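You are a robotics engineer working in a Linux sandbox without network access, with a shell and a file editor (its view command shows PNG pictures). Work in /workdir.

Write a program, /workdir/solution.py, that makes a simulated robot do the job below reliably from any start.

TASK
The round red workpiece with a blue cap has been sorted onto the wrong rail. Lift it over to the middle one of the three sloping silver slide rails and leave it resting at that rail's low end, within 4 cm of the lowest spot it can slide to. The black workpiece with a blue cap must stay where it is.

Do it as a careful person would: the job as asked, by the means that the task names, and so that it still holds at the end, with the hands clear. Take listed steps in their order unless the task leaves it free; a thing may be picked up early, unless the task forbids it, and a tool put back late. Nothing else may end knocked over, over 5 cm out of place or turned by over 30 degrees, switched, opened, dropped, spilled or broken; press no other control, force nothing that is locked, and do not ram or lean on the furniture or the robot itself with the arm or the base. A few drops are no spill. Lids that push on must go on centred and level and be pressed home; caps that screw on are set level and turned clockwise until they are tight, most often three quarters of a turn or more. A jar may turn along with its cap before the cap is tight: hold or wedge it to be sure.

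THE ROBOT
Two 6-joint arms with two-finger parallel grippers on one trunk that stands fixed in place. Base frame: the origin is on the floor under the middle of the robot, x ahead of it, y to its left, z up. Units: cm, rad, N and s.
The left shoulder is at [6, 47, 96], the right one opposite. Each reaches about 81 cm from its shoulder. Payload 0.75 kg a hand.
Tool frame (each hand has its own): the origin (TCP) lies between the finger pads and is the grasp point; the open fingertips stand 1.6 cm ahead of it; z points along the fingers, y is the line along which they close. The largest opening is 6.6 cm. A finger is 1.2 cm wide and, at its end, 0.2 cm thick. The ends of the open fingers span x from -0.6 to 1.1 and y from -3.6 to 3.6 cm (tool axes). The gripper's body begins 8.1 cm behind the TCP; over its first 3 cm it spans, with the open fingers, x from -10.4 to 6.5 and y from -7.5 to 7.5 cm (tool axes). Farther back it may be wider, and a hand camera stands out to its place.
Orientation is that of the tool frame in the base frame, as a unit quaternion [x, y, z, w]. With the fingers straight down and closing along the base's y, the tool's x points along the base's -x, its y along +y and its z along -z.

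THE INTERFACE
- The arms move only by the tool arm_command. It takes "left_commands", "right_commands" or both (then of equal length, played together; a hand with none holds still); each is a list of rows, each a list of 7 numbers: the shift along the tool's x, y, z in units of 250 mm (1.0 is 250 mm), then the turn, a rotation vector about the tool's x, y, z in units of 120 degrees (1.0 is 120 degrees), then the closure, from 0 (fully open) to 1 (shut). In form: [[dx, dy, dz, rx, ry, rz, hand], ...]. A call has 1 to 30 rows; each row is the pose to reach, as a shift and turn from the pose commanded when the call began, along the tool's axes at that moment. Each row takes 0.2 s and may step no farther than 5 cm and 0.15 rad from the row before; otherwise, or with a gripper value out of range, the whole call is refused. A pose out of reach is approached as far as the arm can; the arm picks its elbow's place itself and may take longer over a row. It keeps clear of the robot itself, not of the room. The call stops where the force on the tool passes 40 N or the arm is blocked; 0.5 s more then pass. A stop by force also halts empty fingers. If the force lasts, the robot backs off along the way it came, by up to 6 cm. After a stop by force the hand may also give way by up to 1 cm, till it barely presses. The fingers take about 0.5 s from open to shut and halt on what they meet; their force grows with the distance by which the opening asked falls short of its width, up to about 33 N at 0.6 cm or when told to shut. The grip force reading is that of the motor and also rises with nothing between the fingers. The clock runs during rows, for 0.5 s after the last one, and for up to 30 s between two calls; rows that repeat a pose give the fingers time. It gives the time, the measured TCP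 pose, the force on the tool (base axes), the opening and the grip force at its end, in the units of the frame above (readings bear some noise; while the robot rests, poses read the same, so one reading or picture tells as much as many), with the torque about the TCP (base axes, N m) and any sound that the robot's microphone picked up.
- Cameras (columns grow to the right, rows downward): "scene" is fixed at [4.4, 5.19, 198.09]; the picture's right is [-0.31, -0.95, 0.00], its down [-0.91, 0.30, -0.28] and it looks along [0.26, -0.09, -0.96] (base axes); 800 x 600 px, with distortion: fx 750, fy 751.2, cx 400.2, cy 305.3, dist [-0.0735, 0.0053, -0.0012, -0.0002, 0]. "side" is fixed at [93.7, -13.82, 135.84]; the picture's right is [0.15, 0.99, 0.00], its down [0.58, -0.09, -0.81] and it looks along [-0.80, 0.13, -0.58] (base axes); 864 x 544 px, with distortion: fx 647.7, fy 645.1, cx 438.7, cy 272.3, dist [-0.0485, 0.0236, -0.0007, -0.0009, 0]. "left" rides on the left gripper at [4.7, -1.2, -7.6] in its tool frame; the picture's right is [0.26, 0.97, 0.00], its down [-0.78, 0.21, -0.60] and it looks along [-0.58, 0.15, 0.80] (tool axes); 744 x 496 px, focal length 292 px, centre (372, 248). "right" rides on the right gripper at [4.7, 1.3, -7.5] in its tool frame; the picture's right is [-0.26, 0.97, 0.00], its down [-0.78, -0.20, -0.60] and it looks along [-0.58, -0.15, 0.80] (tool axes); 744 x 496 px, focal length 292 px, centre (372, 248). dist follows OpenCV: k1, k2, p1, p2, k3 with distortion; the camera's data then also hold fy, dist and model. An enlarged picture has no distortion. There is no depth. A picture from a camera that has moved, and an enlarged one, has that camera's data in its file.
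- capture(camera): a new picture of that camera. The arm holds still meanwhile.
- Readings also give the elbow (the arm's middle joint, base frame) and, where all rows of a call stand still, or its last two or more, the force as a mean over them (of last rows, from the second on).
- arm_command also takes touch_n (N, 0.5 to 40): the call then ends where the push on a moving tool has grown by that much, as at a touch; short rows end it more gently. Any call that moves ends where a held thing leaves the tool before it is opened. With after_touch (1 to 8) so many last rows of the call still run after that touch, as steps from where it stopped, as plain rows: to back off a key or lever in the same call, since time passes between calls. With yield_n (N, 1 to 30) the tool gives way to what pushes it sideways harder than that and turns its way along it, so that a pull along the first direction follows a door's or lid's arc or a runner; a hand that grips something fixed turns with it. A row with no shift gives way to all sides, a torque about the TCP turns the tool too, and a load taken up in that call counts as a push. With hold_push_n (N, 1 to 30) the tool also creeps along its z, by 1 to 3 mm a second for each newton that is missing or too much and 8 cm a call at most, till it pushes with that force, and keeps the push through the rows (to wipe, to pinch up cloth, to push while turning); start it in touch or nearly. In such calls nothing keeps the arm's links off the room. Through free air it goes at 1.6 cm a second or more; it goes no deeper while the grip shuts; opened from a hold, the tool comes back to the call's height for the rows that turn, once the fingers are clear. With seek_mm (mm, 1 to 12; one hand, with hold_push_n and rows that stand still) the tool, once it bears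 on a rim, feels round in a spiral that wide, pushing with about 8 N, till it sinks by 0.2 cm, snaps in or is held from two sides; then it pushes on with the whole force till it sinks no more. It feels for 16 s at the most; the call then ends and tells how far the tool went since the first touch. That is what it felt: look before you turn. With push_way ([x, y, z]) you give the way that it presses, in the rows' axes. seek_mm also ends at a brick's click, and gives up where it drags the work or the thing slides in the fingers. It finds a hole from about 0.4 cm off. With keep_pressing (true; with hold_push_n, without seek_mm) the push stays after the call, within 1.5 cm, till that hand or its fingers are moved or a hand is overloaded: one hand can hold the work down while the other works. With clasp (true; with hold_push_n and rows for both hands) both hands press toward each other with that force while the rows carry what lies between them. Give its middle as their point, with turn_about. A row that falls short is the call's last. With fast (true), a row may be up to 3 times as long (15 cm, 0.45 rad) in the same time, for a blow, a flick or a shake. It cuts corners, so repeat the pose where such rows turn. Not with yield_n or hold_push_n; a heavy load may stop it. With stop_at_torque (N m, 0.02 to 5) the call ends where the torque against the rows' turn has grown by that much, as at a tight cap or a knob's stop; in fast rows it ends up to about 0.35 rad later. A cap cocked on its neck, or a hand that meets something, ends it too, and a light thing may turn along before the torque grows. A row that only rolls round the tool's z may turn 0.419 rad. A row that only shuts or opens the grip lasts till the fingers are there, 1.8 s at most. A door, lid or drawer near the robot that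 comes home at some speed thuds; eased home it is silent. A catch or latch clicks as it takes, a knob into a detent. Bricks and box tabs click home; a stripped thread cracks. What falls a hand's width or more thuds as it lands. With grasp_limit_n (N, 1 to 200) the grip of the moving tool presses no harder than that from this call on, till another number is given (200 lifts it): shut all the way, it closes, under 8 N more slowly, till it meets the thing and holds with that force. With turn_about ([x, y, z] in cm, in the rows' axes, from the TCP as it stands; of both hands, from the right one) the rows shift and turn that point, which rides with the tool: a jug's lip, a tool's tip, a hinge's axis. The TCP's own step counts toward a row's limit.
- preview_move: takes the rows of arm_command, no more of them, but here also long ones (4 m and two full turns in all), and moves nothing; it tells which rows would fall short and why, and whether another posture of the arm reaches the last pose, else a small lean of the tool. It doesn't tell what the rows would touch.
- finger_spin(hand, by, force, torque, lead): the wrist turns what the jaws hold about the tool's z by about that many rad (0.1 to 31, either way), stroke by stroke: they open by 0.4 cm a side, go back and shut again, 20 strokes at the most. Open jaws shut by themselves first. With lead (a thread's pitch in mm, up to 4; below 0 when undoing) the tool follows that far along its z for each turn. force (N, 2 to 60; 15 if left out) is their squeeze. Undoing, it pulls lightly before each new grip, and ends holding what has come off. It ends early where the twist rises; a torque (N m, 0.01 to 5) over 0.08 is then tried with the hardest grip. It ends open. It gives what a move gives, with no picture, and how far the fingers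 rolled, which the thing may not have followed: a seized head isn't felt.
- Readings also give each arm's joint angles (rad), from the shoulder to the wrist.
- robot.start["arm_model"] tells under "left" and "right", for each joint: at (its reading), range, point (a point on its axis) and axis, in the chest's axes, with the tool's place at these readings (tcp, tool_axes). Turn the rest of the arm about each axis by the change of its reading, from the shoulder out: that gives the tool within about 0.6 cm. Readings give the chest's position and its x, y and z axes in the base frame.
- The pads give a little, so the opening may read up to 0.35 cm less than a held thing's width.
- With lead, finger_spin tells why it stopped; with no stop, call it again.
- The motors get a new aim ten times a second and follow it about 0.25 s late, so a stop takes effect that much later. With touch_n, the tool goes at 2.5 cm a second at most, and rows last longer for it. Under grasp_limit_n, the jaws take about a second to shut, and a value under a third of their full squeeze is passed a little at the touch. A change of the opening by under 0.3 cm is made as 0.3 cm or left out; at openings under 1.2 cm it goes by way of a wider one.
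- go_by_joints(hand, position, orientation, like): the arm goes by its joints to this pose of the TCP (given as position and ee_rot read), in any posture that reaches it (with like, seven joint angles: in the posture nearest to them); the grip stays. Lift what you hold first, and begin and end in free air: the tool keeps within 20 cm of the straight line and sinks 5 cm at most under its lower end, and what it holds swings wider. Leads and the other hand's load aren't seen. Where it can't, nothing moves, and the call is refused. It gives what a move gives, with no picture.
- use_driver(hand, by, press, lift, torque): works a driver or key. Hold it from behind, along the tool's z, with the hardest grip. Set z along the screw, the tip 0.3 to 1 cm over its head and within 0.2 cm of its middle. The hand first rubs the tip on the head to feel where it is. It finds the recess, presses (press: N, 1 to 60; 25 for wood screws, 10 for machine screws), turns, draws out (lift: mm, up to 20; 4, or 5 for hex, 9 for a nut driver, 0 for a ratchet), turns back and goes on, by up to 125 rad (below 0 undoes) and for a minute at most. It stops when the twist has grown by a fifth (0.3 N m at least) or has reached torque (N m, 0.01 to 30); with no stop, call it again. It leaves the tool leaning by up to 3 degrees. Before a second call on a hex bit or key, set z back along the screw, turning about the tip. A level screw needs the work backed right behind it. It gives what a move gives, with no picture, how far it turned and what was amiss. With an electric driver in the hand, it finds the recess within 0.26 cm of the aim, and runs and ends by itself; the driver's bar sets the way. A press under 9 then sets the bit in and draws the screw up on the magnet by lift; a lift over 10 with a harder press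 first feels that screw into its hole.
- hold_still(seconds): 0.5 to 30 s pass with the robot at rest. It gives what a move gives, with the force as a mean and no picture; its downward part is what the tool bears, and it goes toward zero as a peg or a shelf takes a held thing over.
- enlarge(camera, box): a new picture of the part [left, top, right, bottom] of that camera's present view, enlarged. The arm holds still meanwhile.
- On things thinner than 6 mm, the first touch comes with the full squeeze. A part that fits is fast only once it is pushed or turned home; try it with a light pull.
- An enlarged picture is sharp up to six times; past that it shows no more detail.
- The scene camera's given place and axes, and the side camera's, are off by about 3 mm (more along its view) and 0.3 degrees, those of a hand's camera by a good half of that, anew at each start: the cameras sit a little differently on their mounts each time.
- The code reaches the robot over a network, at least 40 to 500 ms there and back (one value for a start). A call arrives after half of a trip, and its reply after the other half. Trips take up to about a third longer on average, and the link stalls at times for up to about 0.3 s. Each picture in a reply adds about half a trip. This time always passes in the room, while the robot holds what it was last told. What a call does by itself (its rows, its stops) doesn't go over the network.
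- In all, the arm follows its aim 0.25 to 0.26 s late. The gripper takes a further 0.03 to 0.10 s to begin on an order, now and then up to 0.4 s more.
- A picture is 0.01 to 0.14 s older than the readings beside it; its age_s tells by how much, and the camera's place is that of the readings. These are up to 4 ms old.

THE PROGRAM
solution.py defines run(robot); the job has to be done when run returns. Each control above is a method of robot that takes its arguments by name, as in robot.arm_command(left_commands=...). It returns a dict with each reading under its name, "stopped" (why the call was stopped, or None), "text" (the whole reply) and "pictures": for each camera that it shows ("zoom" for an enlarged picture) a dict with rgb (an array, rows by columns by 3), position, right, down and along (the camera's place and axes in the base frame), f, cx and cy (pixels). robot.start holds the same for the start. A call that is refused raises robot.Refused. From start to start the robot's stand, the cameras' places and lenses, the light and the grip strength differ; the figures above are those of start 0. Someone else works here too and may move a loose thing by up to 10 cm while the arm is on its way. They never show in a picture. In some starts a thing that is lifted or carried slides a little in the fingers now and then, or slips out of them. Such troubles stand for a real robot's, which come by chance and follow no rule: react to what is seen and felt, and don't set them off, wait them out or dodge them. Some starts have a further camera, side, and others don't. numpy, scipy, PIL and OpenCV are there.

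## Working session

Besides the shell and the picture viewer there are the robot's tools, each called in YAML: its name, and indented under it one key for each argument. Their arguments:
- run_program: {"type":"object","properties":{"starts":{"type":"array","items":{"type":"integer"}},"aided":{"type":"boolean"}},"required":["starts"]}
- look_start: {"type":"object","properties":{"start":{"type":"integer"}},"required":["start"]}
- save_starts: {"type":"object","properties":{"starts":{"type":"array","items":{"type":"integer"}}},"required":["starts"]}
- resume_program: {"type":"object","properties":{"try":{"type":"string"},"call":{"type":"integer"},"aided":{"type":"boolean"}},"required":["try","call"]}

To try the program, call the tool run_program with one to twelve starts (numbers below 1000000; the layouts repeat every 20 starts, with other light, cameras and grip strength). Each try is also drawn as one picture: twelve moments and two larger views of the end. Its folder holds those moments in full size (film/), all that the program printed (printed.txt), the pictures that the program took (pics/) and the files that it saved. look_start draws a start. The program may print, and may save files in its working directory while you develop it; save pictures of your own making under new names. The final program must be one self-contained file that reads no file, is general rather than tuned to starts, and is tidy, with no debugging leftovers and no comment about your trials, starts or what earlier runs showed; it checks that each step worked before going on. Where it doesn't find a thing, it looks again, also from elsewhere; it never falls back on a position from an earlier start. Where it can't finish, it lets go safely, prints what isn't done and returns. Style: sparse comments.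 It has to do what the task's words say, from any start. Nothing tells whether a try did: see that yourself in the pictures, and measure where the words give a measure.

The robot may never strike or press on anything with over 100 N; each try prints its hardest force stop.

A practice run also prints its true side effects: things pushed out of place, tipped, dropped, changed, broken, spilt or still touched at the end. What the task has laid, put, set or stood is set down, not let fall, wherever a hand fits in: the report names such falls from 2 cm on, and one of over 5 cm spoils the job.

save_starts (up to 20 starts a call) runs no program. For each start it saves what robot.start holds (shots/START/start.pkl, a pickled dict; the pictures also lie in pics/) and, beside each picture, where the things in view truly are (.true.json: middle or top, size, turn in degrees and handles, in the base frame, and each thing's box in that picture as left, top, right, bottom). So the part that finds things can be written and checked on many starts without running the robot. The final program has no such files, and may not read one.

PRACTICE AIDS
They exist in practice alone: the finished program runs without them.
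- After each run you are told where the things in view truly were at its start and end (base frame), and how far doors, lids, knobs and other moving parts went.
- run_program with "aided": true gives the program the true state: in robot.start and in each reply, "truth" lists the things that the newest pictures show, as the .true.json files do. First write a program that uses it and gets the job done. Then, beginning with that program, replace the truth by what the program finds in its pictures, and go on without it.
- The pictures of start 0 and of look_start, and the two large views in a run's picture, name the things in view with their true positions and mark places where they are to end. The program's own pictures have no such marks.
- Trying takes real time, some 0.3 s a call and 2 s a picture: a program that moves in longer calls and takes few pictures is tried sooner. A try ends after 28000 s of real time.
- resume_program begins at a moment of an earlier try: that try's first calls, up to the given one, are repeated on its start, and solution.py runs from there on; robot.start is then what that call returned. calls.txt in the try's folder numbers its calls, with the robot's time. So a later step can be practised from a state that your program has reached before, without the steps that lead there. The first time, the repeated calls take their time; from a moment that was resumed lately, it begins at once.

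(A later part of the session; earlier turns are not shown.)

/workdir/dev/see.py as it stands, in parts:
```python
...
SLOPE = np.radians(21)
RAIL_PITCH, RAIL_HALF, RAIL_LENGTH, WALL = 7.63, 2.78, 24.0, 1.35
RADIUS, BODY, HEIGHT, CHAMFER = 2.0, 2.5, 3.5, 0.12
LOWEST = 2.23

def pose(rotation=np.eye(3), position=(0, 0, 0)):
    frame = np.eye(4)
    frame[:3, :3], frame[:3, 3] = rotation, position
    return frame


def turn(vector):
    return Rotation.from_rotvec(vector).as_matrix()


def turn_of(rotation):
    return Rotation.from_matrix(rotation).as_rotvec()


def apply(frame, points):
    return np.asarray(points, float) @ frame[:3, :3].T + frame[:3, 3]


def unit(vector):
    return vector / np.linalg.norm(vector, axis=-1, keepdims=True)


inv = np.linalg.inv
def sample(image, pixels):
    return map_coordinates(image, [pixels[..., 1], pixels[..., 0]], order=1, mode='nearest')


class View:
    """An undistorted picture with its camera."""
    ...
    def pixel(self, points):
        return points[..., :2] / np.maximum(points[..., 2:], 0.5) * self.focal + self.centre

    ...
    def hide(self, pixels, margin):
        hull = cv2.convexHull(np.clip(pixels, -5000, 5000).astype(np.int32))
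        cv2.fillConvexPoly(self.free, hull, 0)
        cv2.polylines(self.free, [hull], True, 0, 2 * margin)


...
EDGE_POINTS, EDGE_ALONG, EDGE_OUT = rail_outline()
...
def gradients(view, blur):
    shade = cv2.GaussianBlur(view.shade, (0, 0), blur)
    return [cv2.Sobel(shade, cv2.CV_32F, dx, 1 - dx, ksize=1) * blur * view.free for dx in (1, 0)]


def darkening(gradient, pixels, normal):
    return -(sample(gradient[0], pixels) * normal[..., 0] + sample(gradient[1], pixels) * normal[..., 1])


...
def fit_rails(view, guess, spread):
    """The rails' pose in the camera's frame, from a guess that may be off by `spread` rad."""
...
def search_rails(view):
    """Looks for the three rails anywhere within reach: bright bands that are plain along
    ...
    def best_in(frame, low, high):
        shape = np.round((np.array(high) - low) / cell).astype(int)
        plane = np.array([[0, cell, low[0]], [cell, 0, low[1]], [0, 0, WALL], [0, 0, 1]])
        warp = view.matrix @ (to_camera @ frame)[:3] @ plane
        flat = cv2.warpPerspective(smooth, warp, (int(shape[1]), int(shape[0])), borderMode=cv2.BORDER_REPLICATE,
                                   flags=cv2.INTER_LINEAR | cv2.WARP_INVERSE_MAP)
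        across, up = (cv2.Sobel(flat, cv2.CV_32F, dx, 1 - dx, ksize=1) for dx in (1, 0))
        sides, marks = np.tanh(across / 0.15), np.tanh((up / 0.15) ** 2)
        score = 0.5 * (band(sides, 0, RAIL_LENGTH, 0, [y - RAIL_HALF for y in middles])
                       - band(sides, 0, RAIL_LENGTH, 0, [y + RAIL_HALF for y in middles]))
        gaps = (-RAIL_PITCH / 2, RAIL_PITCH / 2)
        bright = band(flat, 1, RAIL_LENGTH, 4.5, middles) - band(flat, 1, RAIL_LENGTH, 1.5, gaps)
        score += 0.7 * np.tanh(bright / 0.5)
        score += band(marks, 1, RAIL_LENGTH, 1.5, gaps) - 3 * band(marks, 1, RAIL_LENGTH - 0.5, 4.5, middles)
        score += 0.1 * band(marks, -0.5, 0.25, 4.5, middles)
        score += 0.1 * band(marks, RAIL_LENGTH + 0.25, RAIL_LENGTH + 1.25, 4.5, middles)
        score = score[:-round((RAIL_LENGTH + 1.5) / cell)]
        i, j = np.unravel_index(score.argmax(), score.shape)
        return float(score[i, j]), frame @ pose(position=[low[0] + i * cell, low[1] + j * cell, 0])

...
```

```bash
cd /workdir; sed -i 's/3 \* band(marks, 1, RAIL_LENGTH - 0.5, 4.5, middles)/3 * band(marks, 1.8, RAIL_LENGTH + 0.2, 4.5, middles)/' dev/see.py; cat > dev/t2.py <<'E'
import sys,json,pickle,time; sys.path.insert(0,'dev')
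from see import *
np.set_printoptions(precision=2,suppress=True,linewidth=200)
out=[]
for st in (0,1,5):
    log=pickle.load(open(f'runs/003_start{st}/log.pkl','rb'))
    r=log[4]; v=View(r['pictures']['right'])
    tool=pose(Rotation.from_quat(r['right_ee_rot']).as_matrix(),r['right_position'])
    C=inv(v.frame)@tool; print(inv(C)[:3], r['right_gripper_width'])
    im=cv2.resize((255*(v.rgb/255)**.5).astype(np.uint8)[...,::-1],None,fx=3,fy=3,interpolation=cv2.INTER_CUBIC)
    for s in(-1,1):
        for x in (-.6,.6):
            for z in (1.6,.6,-.4,-1.4,-2.4,-3.4):
                p=(v.pixel(apply(C,[x,s*3.3,z]))+.5)*3-.5; cv2.circle(im,tuple(p.round().astype(int)),2,(0,0,255) if x>0 else (0,255,0),-1)
    out.append(im[400:900,450:1950])
cv2.imwrite('dev/m.jpg',np.vstack(out))
E
python3 dev/t2.py
```

```text
[[-0.26 -0.78 -0.58  4.69]
 [ 0.97 -0.21 -0.15  1.22]
 [-0.   -0.6   0.8  -7.44]] 6.59
[[-0.26 -0.77 -0.58  4.61]
 [ 0.97 -0.21 -0.15  1.32]
 [-0.   -0.6   0.8  -7.46]] 6.6
[[-0.26 -0.78 -0.58  4.67]
 [ 0.97 -0.2  -0.15  1.19]
 [ 0.   -0.6   0.8  -7.47]] 6.61
```

View /workdir/dev/m.jpg

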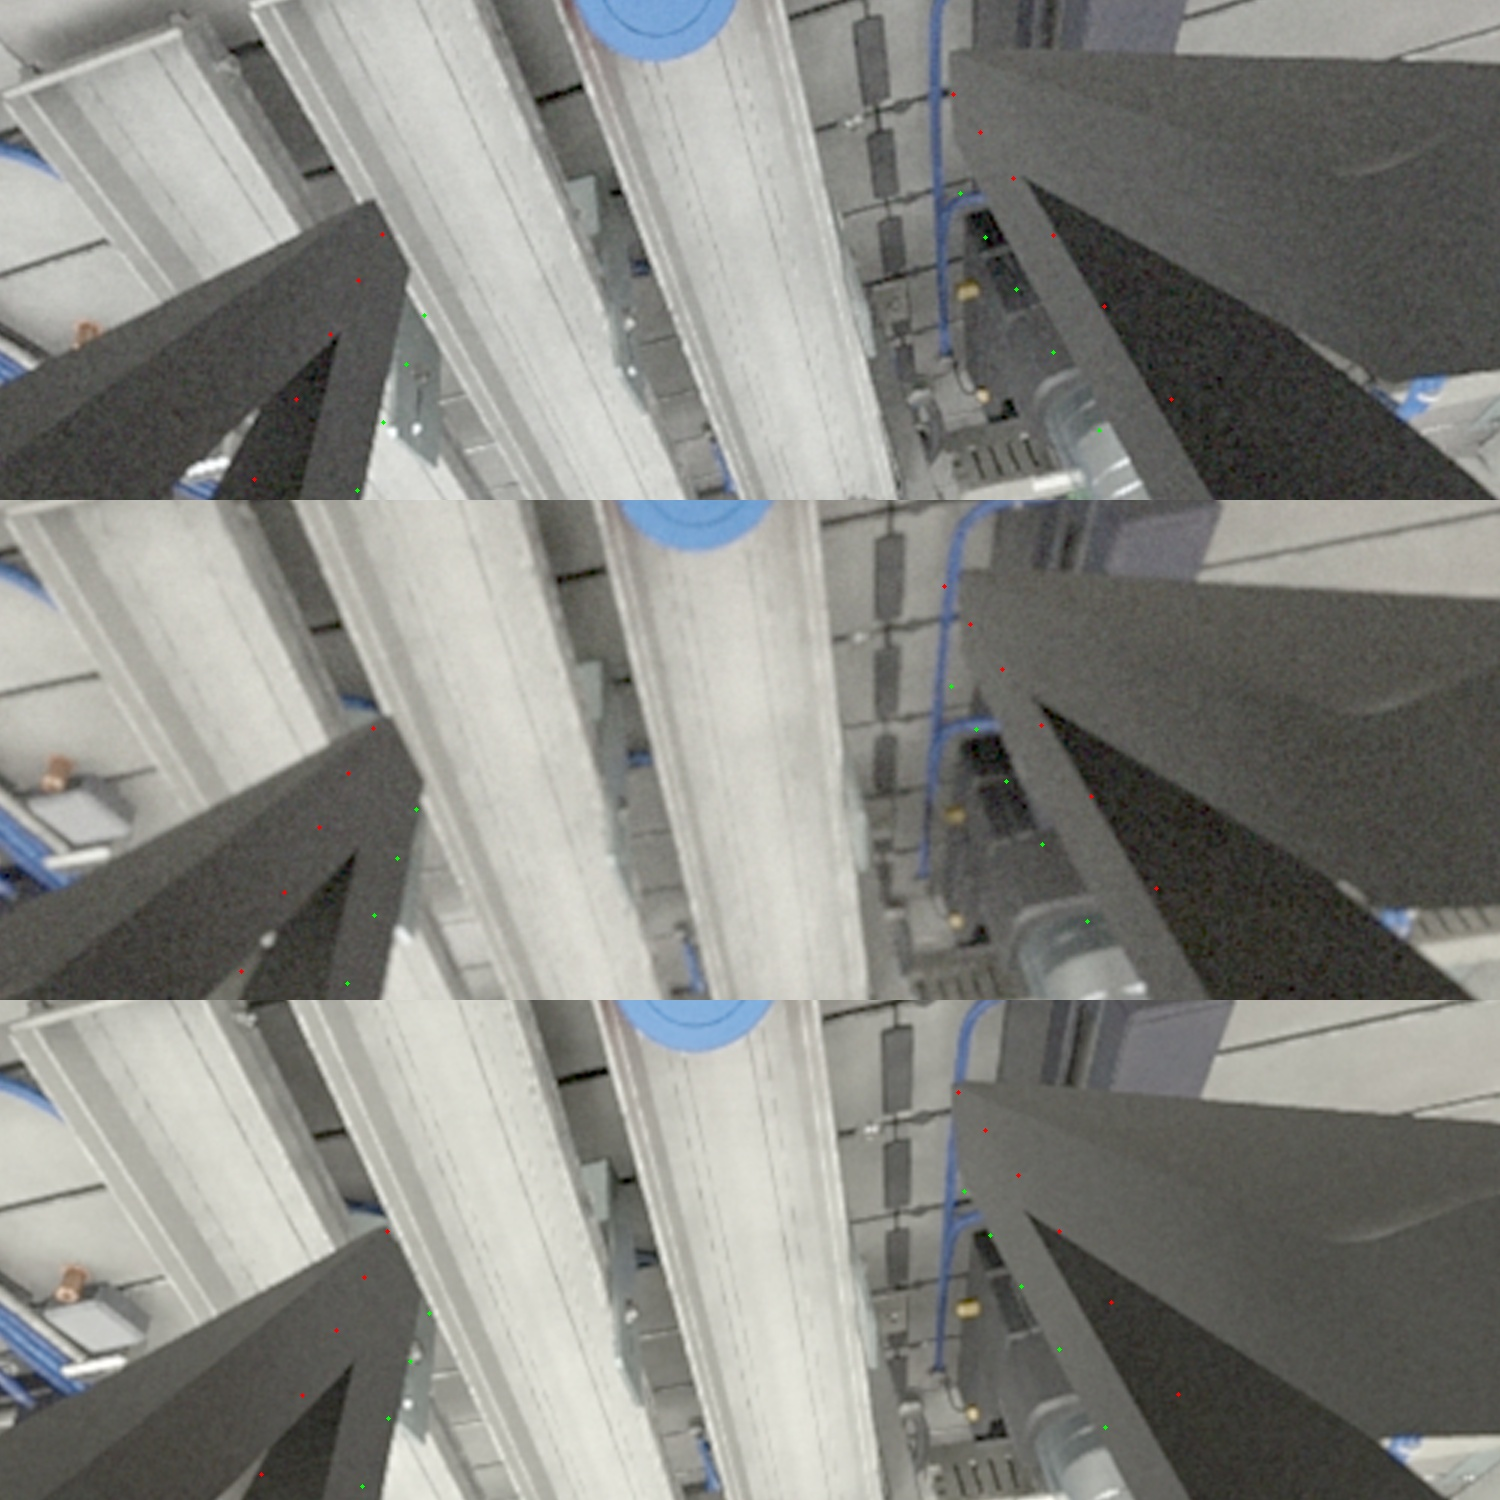

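```bash
cd /workdir; cat > dev/t3.py <<'E'
import sys,json,pickle,time; sys.path.insert(0,'dev')
from see import *
from scipy.optimize import minimize
np.set_printoptions(precision=2,suppress=True,linewidth=200)
def outline(par,w,s):
    x1,x2,x3,x4,y4,z=par
    c=np.array([[x4,s*(w/2+y4),-1],[x1,s*w/2,z],[x2,s*w/2,z],[x3,s*w/2,-1]])
    P=[];D=[]
    for a,b,n in((0,1,14),(1,2,8),(2,3,14)):
        for t in np.linspace(.12,.88,n): P.append(c[a]+t*(c[b]-c[a]));D.append(unit(c[b]-c[a])*s)
    return np.array(P),np.array(D)
def both(par,w):
    a,b=outline(par,w,1),outline(par,w,-1); return np.vstack([a[0],b[0]]),np.vstack([a[1],b[1]])
data=[]
for i in range(40):
    s=pickle.load(open(f'shots/{i}/start.pkl','rb'))
    for h in('right','left'):
        v=View(s['pictures'][h]); tool=pose(Rotation.from_quat(s[h+'_ee_rot']).as_matrix(),s[h+'_position'])
        data.append((i,h,v,inv(v.frame)@tool,s[h+'_gripper_width'],gradients(v,1.5),gradients(v,1.0)))
def pn(v,C,par,w,d):
    P,D=both(par,w); at=v.pixel(apply(C,P+d)); al=unit(v.pixel(apply(C,P+d+.05*D))-at); return at,al[:,::-1]*[1,-1]
par=np.array([.7,-.25,-.6,1.1,1.2,1.6])
# start values from one picture
i,h,v,C,w,_,_=data[10]
px=lambda p:(np.array(p)+[450,400-1000]+.5)/3-.5
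L={-1:[(0,1405),(388,1225),(425,1290),(378,1500)],1:[(1500,1122),(954,1080),(955,1160),(1155,1500)]}
def res(x):
    o=[]
    for s in(-1,1):
        P,_=outline(x[:6],w,s);at=v.pixel(apply(C,P+x[6:]))
        for k,sl in enumerate((slice(0,14),slice(14,22),slice(22,36))):
            a,b=px(L[s][k]),px(L[s][k+1]);n=unit((b-a)[::-1]*[1,-1]);o+=list((at[sl]-a)@n)
    return np.r_[o,x[6:]*3,(x[5]-1.6)*30]
r=least_squares(res,np.r_[par,0,0,0]);print(r.x,np.abs(r.fun).max());par=r.x[:6]
for it in range(3):
    obs=[];ds=[]
    g=np.arange(-.6,.61,.06);G=np.stack(np.meshgrid(g,g,g),-1).reshape(-1,3)
    for i,h,v,C,w,g1,g0 in data:
        P,D=both(par,w);_,n=pn(v,C,par,w,0)
        sc=np.tanh(darkening(g1,v.pixel(apply(C,P+G[:,None])),n)/.3).mean(1)
        d=G[sc.argmax()];at,n=pn(v,C,par,w,d)
        st=np.arange(-3,3.01,.1);f=darkening(g0,at[:,None]+st[:,None]*n[:,None],n[:,None])
        ok=f.max(1)>.3
        obs.append((v,C,w,at+st[f.argmax(1)][:,None]*n,n,ok));ds.append(d)
    def res(x):
        o=[];d=x[6:].reshape(-1,3)
        for (v,C,w,q,n,ok),dd in zip(obs,d): o.append((((v.pixel(apply(C,both(x[:6],w)[0]+dd))-q)*n).sum(1))[ok])
        return np.r_[np.concatenate(o),d.ravel()*1]
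    from scipy.sparse import lil_matrix
    N=[o[5].sum() for o in obs];S=lil_matrix((sum(N)+3*len(N),6+3*len(N)));k=0
    for j,m in enumerate(N): S[k:k+m,:6]=1;S[k:k+m,6+3*j:9+3*j]=1;k+=m
    for j in range(3*len(N)):S[k+j,6+j]=1
    r=least_squares(res,np.r_[par,np.ravel(ds)],jac_sparsity=S,loss='soft_l1',f_scale=.5,max_nfev=25,x_scale='jac')
    par=r.x[:6];d=r.x[6:].reshape(-1,3)
    print(par,np.median(np.abs(r.fun)),np.percentile(np.abs(r.fun),90),np.percentile(N,[0,10,50]),'R',np.median(d[::2],0),d[::2].std(0),'L',np.median(d[1::2],0),d[1::2].std(0))
print(np.array([inv(x[3])[:3,3] for x in data[::2]]).mean(0),np.array([inv(x[3])[:3,3] for x in data[::2]]).std(0))
print(np.abs(d).max(0))
E
python3 dev/t3.py
```

```text
[ 0.63 -0.38 -0.69  1.37  0.64  1.58 -0.   -0.01  0.21] 2.0184995928927
[ 0.92 -0.11 -0.55  1.41  1.27  1.5 ] 0.3774207562571253 1.162706629687255 [39. 56. 65.] R [ 0.04 -0.    0.1 ] [0.14 0.12 0.18] L [-0.04 -0.01  0.14] [0.15 0.11 0.17]
[ 0.94 -0.09 -0.56  1.38  1.41  1.58] 0.3835634630884409 1.24858047359283 [40.  56.9 65. ] R [ 0.03 -0.    0.01] [0.14 0.12 0.19] L [-0.05 -0.01  0.06] [0.15 0.11 0.16]
[ 0.94 -0.09 -0.56  1.38  1.38  1.58] 0.39038981898793046 1.2793900836449712 [40.  56.9 65. ] R [ 0.03 -0.    0.02] [0.14 0.12 0.19] L [-0.05 -0.02  0.06] [0.15 0.11 0.17]
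[ 4.73  1.23 -7.47] [0.08 0.08 0.02]
[0.37 0.3  0.42]
```

```bash
cd /workdir; cat >> dev/see.py <<'E'


def finger_corners(opening, side, back):
    """A finger's outline as the hand camera sees it, from its tip to `back` cm behind (tool frame)."""
    y = side * opening / 2
    tip = np.array([[0.94, y, FINGERTIP], [-0.09, y, FINGERTIP]])
    root = tip + back * np.array([[0.17, side * 0.535, -1], [-0.18, 0, -1]])
    return np.array([root[0], tip[0], tip[1], root[1]])


def fit_mount(views, tool, opening):
    """Corrects the tool's pose in the hand camera's frame by the outline of the open fingers."""
    points, along = [], []
    for side in (-1, 1):
        corners = finger_corners(opening, side, 2.6)
        for a, b, count in zip(corners, corners[1:], (14, 8, 14)):
            points += [a + t * (b - a) for t in np.linspace(0.12, 0.88, count)]
            along += [side * unit(b - a)] * count
    points, view = np.array(points), views[0]

    def pixels(shift):
        return view.pixel(apply(tool, points + shift))

    normal = unit(pixels(0.05 * np.array(along)) - pixels(0))[:, ::-1] * [1, -1]
    slopes = [gradients(v, 1.2) for v in views]
    best = np.zeros(3)
    for step, count in ((0.06, 10), (0.015, 5)):
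        grid = step * np.arange(-count, count + 1)
        shifts = best + np.stack(np.meshgrid(grid, grid, grid), -1).reshape(-1, 3)
        at = pixels(shifts[:, None])
        score = np.mean([np.tanh(darkening(g, at, normal) / 0.6).mean(1) for g in slopes], 0)
        best = shifts[(score - 0.05 * (shifts ** 2).sum(1)).argmax()]
    return tool @ pose(position=best)


def hide_fingers(view, tool, opening):
    for side in (-1, 1):
        view.hide(view.pixel(apply(tool, finger_corners(opening, side, 7.5))), 6)
E
sed -i 's/^LOWEST = 2.23/LOWEST = 2.23\nFINGERTIP = 1.6/' dev/see.py
cat > dev/t4.py <<'E'
import sys,json,pickle,time; sys.path.insert(0,'dev')
from see import *
np.set_printoptions(precision=2,suppress=True,linewidth=200)
F=turn([0,-SLOPE,0]);out=[]
for st in (0,1,5):
    log=pickle.load(open(f'runs/003_start{st}/log.pkl','rb'))
    W=np.array([x['centre'] for x in log[0]['truth'] if x['name']=='capped workpiece' and x['tilt']>5][0])
    T=pose(F,W-F@[2.23,7.63,1.25])
    S=search_rails(View(log[0]['pictures']['scene']))[1]
    L=[r for r in log[1:] if r.get('pictures')]
    tl=lambda r:pose(Rotation.from_quat(r['right_ee_rot']).as_matrix(),r['right_position'])
    V=[View(r['pictures']['right']) for r in L]
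    C0=inv(V[0].frame)@tl(L[0])
    for k in (0,3,6): C=fit_mount(V[k:k+3],C0,6.6);print('mount',(inv(C0)@C)[:3,3])
    for k,(r,v) in enumerate(zip(L,V)):
        hide_fingers(v,C,6.6)
        t=time.time();R,sh,e=fit_rails(v,inv(v.frame)@S,.17)
        true=inv(R)@C; read=inv(T)@tl(r)
        if k<14:print(st,k,'tcp',true[:3,3],'true-read',true[:3,3]-read[:3,3],np.degrees(turn_of(true[:3,:3]@read[:3,:3].T)),f'{sh:.2f} {e} {time.time()-t:.1f}', r['right_joint angles'][:4])
        if k in(0,5):
            im=v.rgb[...,::-1].astype(np.uint8).copy();im[v.free==0,2]=120
            for p in v.pixel(apply(R,EDGE_POINTS)):cv2.circle(im,tuple((p*16).round().astype(int)),16,(0,255,0),-1,shift=4)
            out.append(im)
cv2.imwrite('dev/m.jpg',np.vstack([np.hstack(out[i:i+2]) for i in(0,2,4)]))
E
python3 dev/t4.py
```

```text
mount [ 0.1  -0.01  0.22]
mount [0.1  0.   0.22]
mount [0.11 0.   0.25]
0 0 tcp [ 2.08 -0.7  25.32] true-read [-0.34 -0.62 -0.67] [ 3.21  1.91 -2.71] 0.82 54 0.4 [1.178, 0.194, 0.0, 1.417]
0 1 tcp [ 2.19  0.03 17.66] true-read [-0.28 -0.25 -0.5 ] [ 2.51  2.2  -3.26] 0.80 51 0.4 [1.122, 0.279, 0.0, 1.543]
0 2 tcp [ 2.16  7.43 17.28] true-read [-0.22 -0.11 -0.28] [ 2.19  2.29 -3.01] 0.77 49 0.4 [1.185, 0.525, 0.0, 1.173]
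0 3 tcp [ 1.05 -0.43 10.11] true-read [-0.06  0.21 -0.95] [-1.05  2.47 -4.17] 0.69 52 0.4 [1.089, 0.389, 0.0, 1.618]
0 4 tcp [ 2.46 -0.02  9.52] true-read [-0.03  0.32 -1.42] [-2.58  2.48 -4.38] 0.63 51 0.4 [1.066, 0.387, 0.0, 1.613]
0 5 tcp [3.39 8.13 8.61] true-read [ 0.09  0.51 -3.74] [-8.28  2.41 -4.12] 0.72 49 0.4 [1.14, 0.611, 0.0, 1.18]
0 6 tcp [ 1.58  7.64 11.23] true-read [-0.22 -0.12 -0.29] [ 1.82  2.08 -3.26] 0.78 53 0.4 [1.159, 0.616, 0.0, 1.215]
0 7 tcp [0.73 3.09 6.55] true-read [ 0.07 -0.4  -1.59] [-0.72  1.55 -4.32] 0.62 49 0.4 [1.108, 0.538, 0.0, 1.471]
0 8 tcp [2.04 2.79 7.25] true-read [ 0.07 -0.1  -1.49] [-1.98  2.56 -4.38] 0.65 51 0.4 [1.096, 0.517, 0.0, 1.478]
0 9 tcp [2.52 3.44 8.57] true-read [ 0.03 -0.02 -2.06] [-2.99  2.36 -4.17] 0.62 50 0.4 [1.1, 0.515, 0.0, 1.405]
0 10 tcp [2.67 4.62 8.69] true-read [ 0.06 -0.05 -2.6 ] [-3.75  2.59 -4.13] 0.65 50 0.4 [1.108, 0.534, 0.0, 1.346]
0 11 tcp [ 1.51  7.27 11.64] true-read [-0.22 -0.08 -0.29] [ 2.04  2.15 -3.26] 0.78 54 0.4 [1.168, 0.595, 0.0, 1.246]
0 12 tcp [ 5.36  6.34 10.43] true-read [ 2.9  -0.06 -0.15] [ 1.98  2.08 -3.47] 0.63 51 0.4 [1.124, 0.585, 0.0, 1.288]
0 13 tcp [1.41 3.73 6.55] true-read [ 0.13 -0.32 -1.67] [-1.85  2.6  -4.31] 0.63 50 0.4 [1.112, 0.565, 0.0, 1.417]
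mount [-0.22  0.2   0.24]
mount [-0.22  0.2   0.22]
mount [-0.22  0.2   0.22]
1 0 tcp [ 2.69 -1.24 25.06] true-read [ 0.22 -1.19 -0.74] [2.54 2.09 3.2 ] 0.65 54 0.3 [0.976, 0.374, 0.0, 1.159]
1 1 tcp [ 2.68 -0.4  17.45] true-read [ 0.2  -0.73 -0.54] [1.72 2.3  2.69] 0.68 47 0.3 [0.935, 0.464, 0.0, 1.258]
1 2 tcp [ 2.65  6.66 17.41] true-read [ 0.39 -0.66 -0.18] [1.75 2.82 2.95] 0.67 49 0.3 [1.012, 0.728, 0.0, 0.819]
1 3 tcp [ 0.97 -1.4  10.51] true-read [ 0.04 -0.61 -0.43] [1.7  1.63 2.7 ] 0.76 51 0.3 [0.908, 0.559, 0.0, 1.337]
1 4 tcp [ 2.62 -0.99 10.8 ] true-read [ 0.12 -0.53 -0.45] [1.13 1.98 2.49] 0.74 51 0.3 [0.887, 0.562, 0.0, 1.309]
1 5 tcp [ 3.75  7.27 12.46] true-read [ 0.2  -0.45 -0.22] [1.4  2.24 2.81] 0.70 49 0.3 [0.976, 0.846, 0.0, 0.738]
1 6 tcp [1.15 7.62 9.66] true-read [-0.1  -0.05 -0.59] [-1.26 -0.08  2.32] 0.65 51 0.3 [0.993, 0.846, 0.0, 0.836]
1 7 tcp [-0.43  3.46  7.62] true-read [-0.81 -0.26 -0.36] [-0.36 -6.37  2.17] 0.54 50 0.4 [0.941, 0.721, 0.0, 1.145]
1 8 tcp [1.49 3.2  8.15] true-read [-0.29  0.25 -0.33] [-2.94 -2.26  1.62] 0.60 52 0.4 [0.927, 0.705, 0.0, 1.152]
1 9 tcp [ 2.59  3.52 10.3 ] true-read [ 0.14  0.06 -0.32] [-1.27  2.44  2.31] 0.75 53 0.4 [0.93, 0.702, 0.0, 1.075]
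1 10 tcp [ 2.86  4.78 10.96] true-read [ 0.2   0.15 -0.47] [-1.35  2.41  2.49] 0.70 48 0.4 [0.942, 0.733, 0.0, 0.99]
1 11 tcp [ 2.    6.91 11.68] true-read [ 0.27 -0.5  -0.25] [1.11 2.63 2.59] 0.68 52 0.3 [1.002, 0.798, 0.0, 0.878]
1 12 tcp [ 2.63  6.59 10.13] true-read [ 0.27  0.   -0.52] [-1.17  2.42  2.5 ] 0.73 51 0.3 [0.962, 0.789, 0.0, 0.916]
1 13 tcp [0.37 3.7  7.68] true-read [-0.82 -0.3  -0.22] [ 0.65 -6.96  2.54] 0.59 52 0.4 [0.941, 0.763, 0.0, 1.066]
mount [-0.27  0.    0.18]
mount [-0.27 -0.    0.15]
mount [-0.27 -0.    0.17]
5 0 tcp [ 2.73 -1.08 25.27] true-read [ 0.28 -0.85 -0.76] [0.83 1.54 1.73] 0.78 54 0.3 [1.068, 0.267, 0.0, 1.309]
5 1 tcp [ 2.77 -0.5  17.54] true-read [ 0.19 -0.7  -0.6 ] [0.71 1.35 1.42] 0.79 52 0.3 [1.019, 0.358, 0.0, 1.422]
5 2 tcp [ 2.61  6.78 17.12] true-read [ 0.3  -0.69 -0.31] [0.58 1.9  1.62] 0.75 49 0.3 [1.093, 0.609, 0.0, 1.033]
5 3 tcp [ 1.2  -1.32 10.19] true-read [ 0.14 -0.54 -0.5 ] [0.02 1.23 1.38] 0.84 53 0.3 [0.988, 0.466, 0.0, 1.503]
5 4 tcp [ 2.94 -0.86 10.51] true-read [ 0.18 -0.48 -0.52] [-0.22  1.33  1.29] 0.84 53 0.3 [0.967, 0.466, 0.0, 1.477]
5 5 tcp [ 3.46  7.21 11.94] true-read [ 0.18 -0.45 -0.34] [0.09 1.56 1.56] 0.74 50 0.3 [1.052, 0.703, 0.0, 1.016]
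5 6 tcp [ 1.74  7.22 10.53] true-read [ 0.18 -0.52 -0.37] [0.05 1.48 1.45] 0.77 54 0.3 [1.07, 0.709, 0.0, 1.068]
5 7 tcp [-0.02  3.24  7.58] true-read [-0.48 -0.38 -0.37] [-0.56 -4.63  1.16] 0.62 52 0.3 [1.019, 0.62, 0.0, 1.33]
5 8 tcp [1.89 2.55 8.41] true-read [ 0.15 -0.47 -0.17] [0.48 0.98 1.35] 0.73 53 0.3 [1.009, 0.599, 0.0, 1.34]
5 9 tcp [ 2.54  2.99 10.45] true-read [ 0.08 -0.47 -0.13] [0.63 1.45 1.37] 0.74 52 0.3 [1.011, 0.599, 0.0, 1.262]
5 10 tcp [ 2.83  4.14 10.94] true-read [ 0.17 -0.48 -0.48] [0.2  1.66 1.41] 0.73 51 0.3 [1.019, 0.62, 0.0, 1.192]
5 11 tcp [ 1.93  7.05 11.54] true-read [ 0.2  -0.47 -0.4 ] [-0.04  1.43  1.37] 0.78 52 0.3 [1.082, 0.684, 0.0, 1.087]
5 12 tcp [ 2.65  6.08 10.14] true-read [ 0.23 -0.49 -0.35] [0.16 1.55 1.36] 0.77 54 0.3 [1.037, 0.675, 0.0, 1.131]
5 13 tcp [1.41 3.51 7.63] true-read [ 0.16 -0.51 -0.41] [-0.03  1.39  1.4 ] 0.71 50 0.3 [1.021, 0.651, 0.0, 1.265]
```

View /workdir/dev/m.jpg

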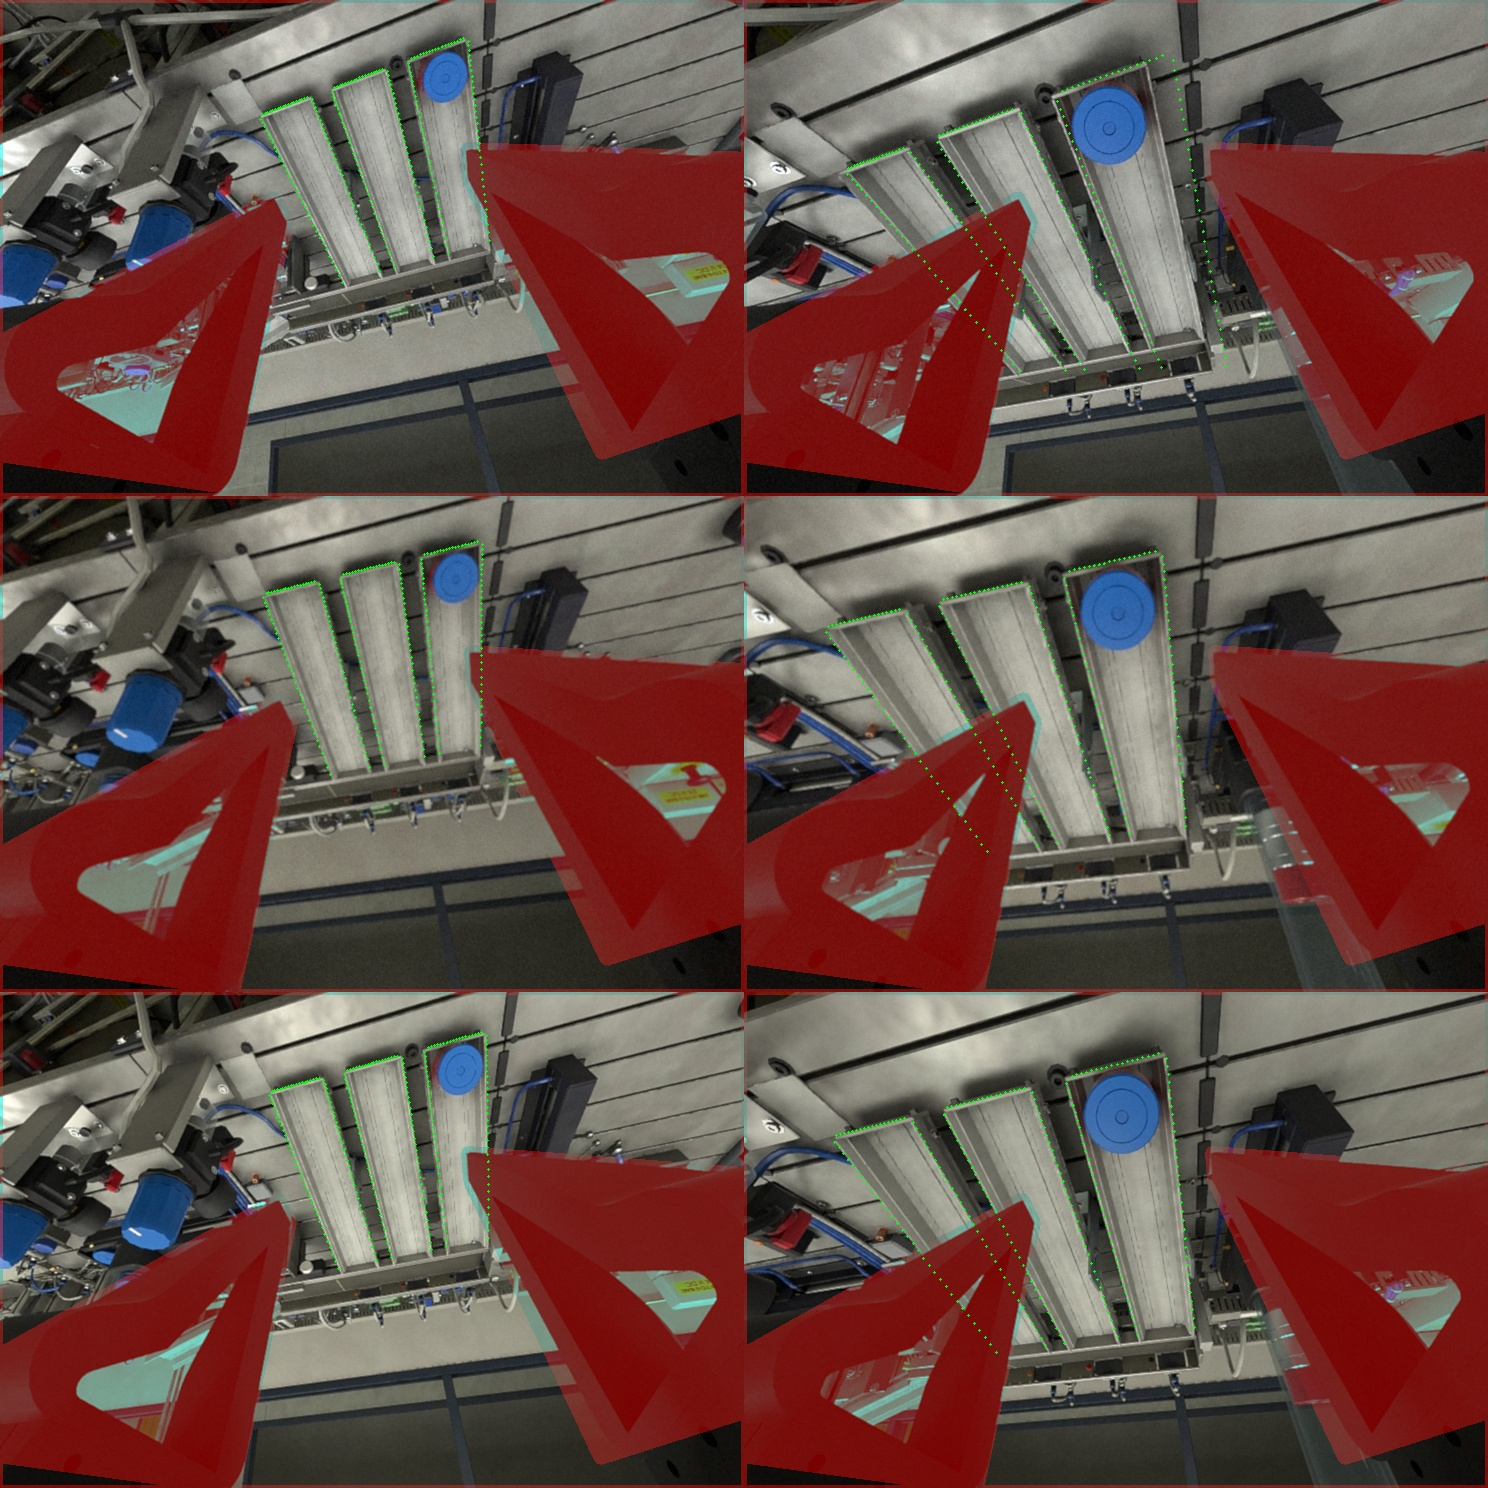

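```bash
cd /workdir; cat >> dev/see.py <<'E'


def rings(*radius_and_height):
    angle = np.linspace(0, 2 * np.pi, 180, endpoint=False)
    return np.vstack([np.column_stack([r * np.cos(angle), r * np.sin(angle), np.full(180, h)])
                      for r, h in radius_and_height])


# Workpiece frame: origin in the middle of its foot, z toward the cap.
CAP_POINTS = rings((RADIUS - CHAMFER, HEIGHT), (RADIUS, HEIGHT - CHAMFER), (RADIUS, BODY))
BODY_POINTS = rings((RADIUS, BODY), (RADIUS, 0))
COMPASS = rings((1, 0))[::2, :2]


def fit_cap(view, piece, stiffness, reaches=(10, 7, 5, 3, 2, 2)):
    """Pulls the cap's silhouette onto the edge of the blue; `stiffness` holds its axis to the guess.
    Gives the workpiece's pose in the camera's frame and the share of the silhouette that fits."""
    tint = cv2.GaussianBlur(view.rgb[..., 2] - view.rgb[..., 0], (0, 0), 1.0)
    basis = np.diag([1e-4] * 2 + [1e-3] * 3)
    top, leaning = pose(position=[0, 0, HEIGHT]), np.zeros(2)

    def moved(step):
        return piece @ top @ pose(turn([*step[:2], 0]), step[2:]) @ inv(top)

    for reach in reaches:
        rim = CAP_POINTS[(view.pixel(apply(piece, CAP_POINTS)) @ COMPASS.T).argmax(0)]
        at = view.pixel(apply(piece, rim))
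        steps = np.arange(-reach, reach + 0.1, 0.25)
        line = at[:, None] + steps[:, None] * COMPASS[:, None]
        fall = sample(tint, line - 0.75 * COMPASS[:, None]) - sample(tint, line + 0.75 * COMPASS[:, None])
        offset = steps[fall.argmax(1)]
        edge = at + offset[:, None] * COMPASS
        found = (fall.max(1) > 5) & (sample(view.blue, edge - 2.5 * COMPASS) > BLUE)
        found &= (edge > 2).all(1) & (edge < np.array(tint.shape[::-1]) - 3).all(1)
        if found.sum() < 30:
            return piece, 0.0
        slope = np.array([((view.pixel(apply(moved(k), rim)) - at) * COMPASS).sum(1) / k.sum() for k in basis]).T[found]
        prior, step = np.diag([stiffness] * 2 + [0.1] * 3), np.zeros(5)
        for scale in (2, 1, 0.5, 0.3, 0.3):
            weight = 1 / (1 + ((offset[found] - slope @ step) / (scale * reach)) ** 2) ** 2
            step = np.linalg.solve(slope.T @ (slope * weight[:, None]) + prior,
                                   slope.T @ (weight * offset[found]) - prior @ np.r_[leaning, 0, 0, 0])
        piece, leaning = moved(step), leaning + step[:2]
    return piece, float((found & (np.abs(offset) < 1.0)).mean())
E
sed -i 's/^LOWEST = 2.23/LOWEST = 2.23\nBLUE, RED = 0.16, 0.2/' dev/see.py
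cat > dev/t5.py <<'E'
import sys,json,pickle,time; sys.path.insert(0,'dev')
from see import *
np.set_printoptions(precision=2,suppress=True,linewidth=200)
F=turn([0,-SLOPE,0]);out=[];keep=[]
for st in (0,1,5):
    log=pickle.load(open(f'runs/003_start{st}/log.pkl','rb'))
    W=np.array([x['centre'] for x in log[0]['truth'] if x['name']=='capped workpiece' and x['tilt']>5][0])
    T=pose(F,W-F@[2.23,7.63,1.25])
    S=search_rails(View(log[0]['pictures']['scene']))[1]
    L=[r for r in log[1:] if r.get('pictures')]
    tl=lambda r:pose(Rotation.from_quat(r['right_ee_rot']).as_matrix(),r['right_position'])
    V=[View(r['pictures']['right']) for r in L]
    C0=inv(V[0].frame)@tl(L[0])
    C=fit_mount(V[:3],C0,6.6)
    for k,(r,v) in enumerate(zip(L,V)):
        hide_fingers(v,C,6.6)
        t=time.time();R,sh,e=fit_rails(v,inv(v.frame)@S,.17 if k==0 else .036);S=v.frame@R
        true=inv(R)@C; read=inv(T)@tl(r)
        p,s1=fit_cap(v,R@pose(position=[2.23,7.63,0]),1e7);p2,s2=fit_cap(v,p,30)
        q=inv(R)@p2; keep.append((st,v.shade,v.free,R))
        if k<12:print(st,k,'tcp',true[:3,3],'true-read',true[:3,3]-read[:3,3],np.degrees(turn_of(true[:3,:3]@read[:3,:3].T)),f'{sh:.2f} {e}','cap',(inv(R)@p)[:3,3],f'{s1:.2f}',np.degrees(turn_of(q[:3,:3]))[:2])
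pickle.dump(keep,open('dev/keep.pkl','wb'))
# mean edge profiles across each modelled edge, in cm
v=V[0];im=np.full((900,1600,3),255,np.uint8)
for j,(y0,s) in enumerate([(m+s*RAIL_HALF,s) for m in(-RAIL_PITCH,0,RAIL_PITCH) for s in(-1,1)]+[(None,0)]):
    for st,sh,fr,R in keep[::2]:
        d=np.arange(-1,1,.01)
        if s: P=np.stack(np.broadcast_arrays(np.arange(.5,5,.25)[:,None],y0+s*d[None],WALL),-1)
        else: P=np.stack(np.broadcast_arrays(-d[None],np.arange(-2,2,.25)[:,None],WALL-.05),-1)
        px=v.pixel(apply(R,P));ok=sample(fr,px).min(1)>.9
        if ok.sum()<5:continue
        pr=sample(sh,px)[ok].mean(0)
        cv2.polylines(im,[np.c_[(j%4)*400+200+d*200,(j//4)*450+50-(pr-5.5)*230].astype(np.int32)],False,{0:(255,0,0),1:(0,150,0),5:(0,0,255)}[st])
    cv2.line(im,((j%4)*400+200,(j//4)*450),((j%4)*400+200,(j//4)*450+450),(0,0,0))
cv2.imwrite('dev/m.png',im)
E
python3 dev/t5.py
```

```text
0 0 tcp [ 2.12 -0.67 25.35] true-read [-0.3  -0.59 -0.64] [ 3.1   2.01 -2.74] 0.82 54 cap [ 2.44  7.72 -1.03] 1.00 [-2.54 -5.58]
0 1 tcp [ 2.19  0.01 17.68] true-read [-0.28 -0.27 -0.47] [ 2.51  2.2  -3.26] 0.80 51 cap [ 2.37  7.68 -0.62] 1.00 [-2.14  1.12]
0 2 tcp [ 2.16  7.41 17.31] true-read [-0.22 -0.13 -0.25] [ 2.19  2.29 -3.01] 0.77 49 cap [ 2.38  7.51 -0.56] 0.99 [-0.24 -5.84]
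0 3 tcp [ 0.77 -0.83 10.7 ] true-read [-0.34 -0.19 -0.35] [ 1.9   1.48 -3.54] 0.85 54 cap [ 2.29  7.63 -0.31] 0.67 [ 2.03 -0.68]
0 4 tcp [ 2.23 -0.53 10.57] true-read [-0.26 -0.19 -0.37] [ 1.87  1.91 -3.77] 0.83 54 cap [ 2.28  7.65 -0.34] 0.92 [ 0.1  -0.28]
0 5 tcp [ 3.08  7.63 12.08] true-read [-0.21  0.01 -0.26] [ 1.86  2.18 -3.3 ] 0.76 52 cap [ 2.32  7.53 -0.41] 0.98 [-4.57  3.59]
0 6 tcp [ 1.58  7.62 11.26] true-read [-0.22 -0.14 -0.26] [ 1.82  2.08 -3.26] 0.78 53 cap [ 2.39  7.51 -0.49] 0.80 [2.31 8.46]
0 7 tcp [0.43 3.32 7.9 ] true-read [-0.24 -0.17 -0.24] [ 1.72  1.97 -3.68] 0.76 53 cap [ 2.32  7.6  -0.32] 0.63 [ 2.24 -1.75]
0 8 tcp [1.75 2.76 8.5 ] true-read [-0.22 -0.13 -0.25] [ 1.75  1.92 -3.7 ] 0.76 54 cap [ 2.29  7.61 -0.3 ] 0.70 [-0.47 -1.69]
0 9 tcp [ 2.25  3.35 10.37] true-read [-0.24 -0.11 -0.26] [ 1.81  1.91 -3.6 ] 0.76 54 cap [ 2.31  7.63 -0.39] 0.83 [-3.12 -0.78]
0 10 tcp [ 2.38  4.57 11.  ] true-read [-0.23 -0.1  -0.29] [ 2.11  2.15 -3.55] 0.76 54 cap [ 2.33  7.6  -0.43] 0.93 [ 1.06 -6.69]
0 11 tcp [ 1.51  7.25 11.67] true-read [-0.22 -0.1  -0.26] [ 2.03  2.15 -3.26] 0.78 54 cap [ 2.41  7.52 -0.49] 0.88 [0.78 7.26]
1 0 tcp [ 2.69 -1.24 25.04] true-read [ 0.22 -1.19 -0.76] [2.54 2.09 3.2 ] 0.65 54 cap [ 2.44  7.71 -0.93] 1.00 [-1.73 -3.12]
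1 1 tcp [ 2.68 -0.4  17.44] true-read [ 0.2  -0.73 -0.55] [1.72 2.3  2.69] 0.68 47 cap [ 2.41  7.68 -0.63] 0.99 [-3.63 -0.34]
1 2 tcp [ 2.64  6.66 17.4 ] true-read [ 0.39 -0.66 -0.2 ] [1.75 2.82 2.95] 0.67 49 cap [ 2.42  7.49 -0.51] 0.90 [ 0.32 -5.07]
1 3 tcp [ 0.97 -1.4  10.5 ] true-read [ 0.04 -0.61 -0.44] [1.7  1.63 2.7 ] 0.76 51 cap [ 2.25  7.54 -0.11] 0.57 [ 0.31 -2.23]
1 4 tcp [ 2.62 -0.99 10.78] true-read [ 0.12 -0.53 -0.46] [1.14 1.97 2.5 ] 0.74 51 cap [ 2.27  7.61 -0.27] 0.87 [ 1.51 -0.3 ]
1 5 tcp [ 3.75  7.27 12.44] true-read [ 0.2  -0.45 -0.23] [1.4  2.24 2.81] 0.70 49 cap [ 2.37  7.51 -0.33] 0.96 [-3.23  9.1 ]
1 6 tcp [ 1.47  7.19 10.07] true-read [ 0.22 -0.48 -0.18] [1.18 2.58 2.76] 0.68 51 cap [ 2.41  7.54 -0.42] 0.80 [-1.63  8.79]
1 7 tcp [0.64 2.98 7.47] true-read [ 0.26 -0.74 -0.51] [-1.38  3.09  1.87] 0.73 48 cap [ 2.47  7.18 -0.77] 0.62 [0.62 1.92]
1 8 tcp [2.   2.49 8.18] true-read [ 0.22 -0.46 -0.3 ] [0.98 2.24 2.48] 0.65 53 cap [ 2.29  7.6  -0.28] 0.69 [-0.75  0.09]
1 9 tcp [ 2.6   3.11 10.27] true-read [ 0.15 -0.35 -0.35] [0.69 2.47 2.52] 0.64 54 cap [ 2.32  7.68 -0.46] 0.78 [-4.82 -0.13]
1 10 tcp [ 2.92  4.14 11.16] true-read [ 0.26 -0.49 -0.27] [1.52 2.8  2.71] 0.62 48 cap [ 2.34  7.58 -0.36] 0.91 [-5.48  2.72]
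1 11 tcp [ 2.    6.91 11.66] true-read [ 0.27 -0.5  -0.27] [1.11 2.63 2.59] 0.68 52 cap [ 2.43  7.52 -0.51] 0.78 [-0.29  9.64]
5 0 tcp [ 2.73 -1.08 25.26] true-read [ 0.28 -0.85 -0.78] [0.83 1.54 1.73] 0.78 54 cap [ 2.45  7.78 -1.1 ] 1.00 [-3.79 -5.07]
5 1 tcp [ 2.77 -0.5  17.53] true-read [ 0.19 -0.7  -0.62] [0.71 1.35 1.42] 0.79 52 cap [ 2.35  7.68 -0.58] 0.98 [-2.02 -2.65]
5 2 tcp [ 2.61  6.78 17.11] true-read [ 0.3  -0.69 -0.33] [0.58 1.9  1.62] 0.75 49 cap [ 2.38  7.51 -0.51] 0.97 [-7.22  7.65]
5 3 tcp [ 1.2  -1.32 10.17] true-read [ 0.14 -0.54 -0.52] [0.02 1.23 1.38] 0.84 53 cap [ 2.28  7.63 -0.27] 0.70 [2.08 0.1 ]
5 4 tcp [ 2.94 -0.86 10.5 ] true-read [ 0.18 -0.48 -0.53] [-0.21  1.33  1.29] 0.84 53 cap [ 2.26  7.65 -0.3 ] 0.91 [ 1.23 -0.36]
5 5 tcp [ 3.46  7.21 11.92] true-read [ 0.18 -0.45 -0.36] [0.09 1.56 1.56] 0.74 50 cap [ 2.32  7.54 -0.38] 0.89 [-1.41  8.78]
5 6 tcp [ 1.74  7.22 10.52] true-read [ 0.18 -0.52 -0.39] [0.05 1.48 1.45] 0.77 54 cap [ 2.36  7.54 -0.37] 0.87 [0.07 4.81]
5 7 tcp [0.76 2.8  7.38] true-read [ 0.3  -0.82 -0.57] [-2.    2.2   0.82] 0.74 49 cap [ 2.43  7.14 -0.67] 0.62 [-0.35  0.  ]
5 8 tcp [1.97 2.56 8.13] true-read [ 0.23 -0.46 -0.44] [-0.31  1.25  1.2 ] 0.68 52 cap [ 2.29  7.63 -0.3 ] 0.72 [ 0.22 -3.96]
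5 9 tcp [ 2.59  3.   10.16] true-read [ 0.13 -0.46 -0.42] [-0.08  1.6   1.31] 0.71 52 cap [ 2.31  7.65 -0.4 ] 0.76 [-2.82 -1.3 ]
5 10 tcp [ 2.83  4.14 10.93] true-read [ 0.17 -0.48 -0.5 ] [0.2  1.66 1.41] 0.73 51 cap [ 2.34  7.62 -0.47] 0.91 [-6.55  2.54]
5 11 tcp [ 1.93  7.05 11.53] true-read [ 0.2  -0.47 -0.41] [-0.04  1.43  1.37] 0.78 52 cap [ 2.41  7.54 -0.49] 0.79 [-0.19  8.64]
```

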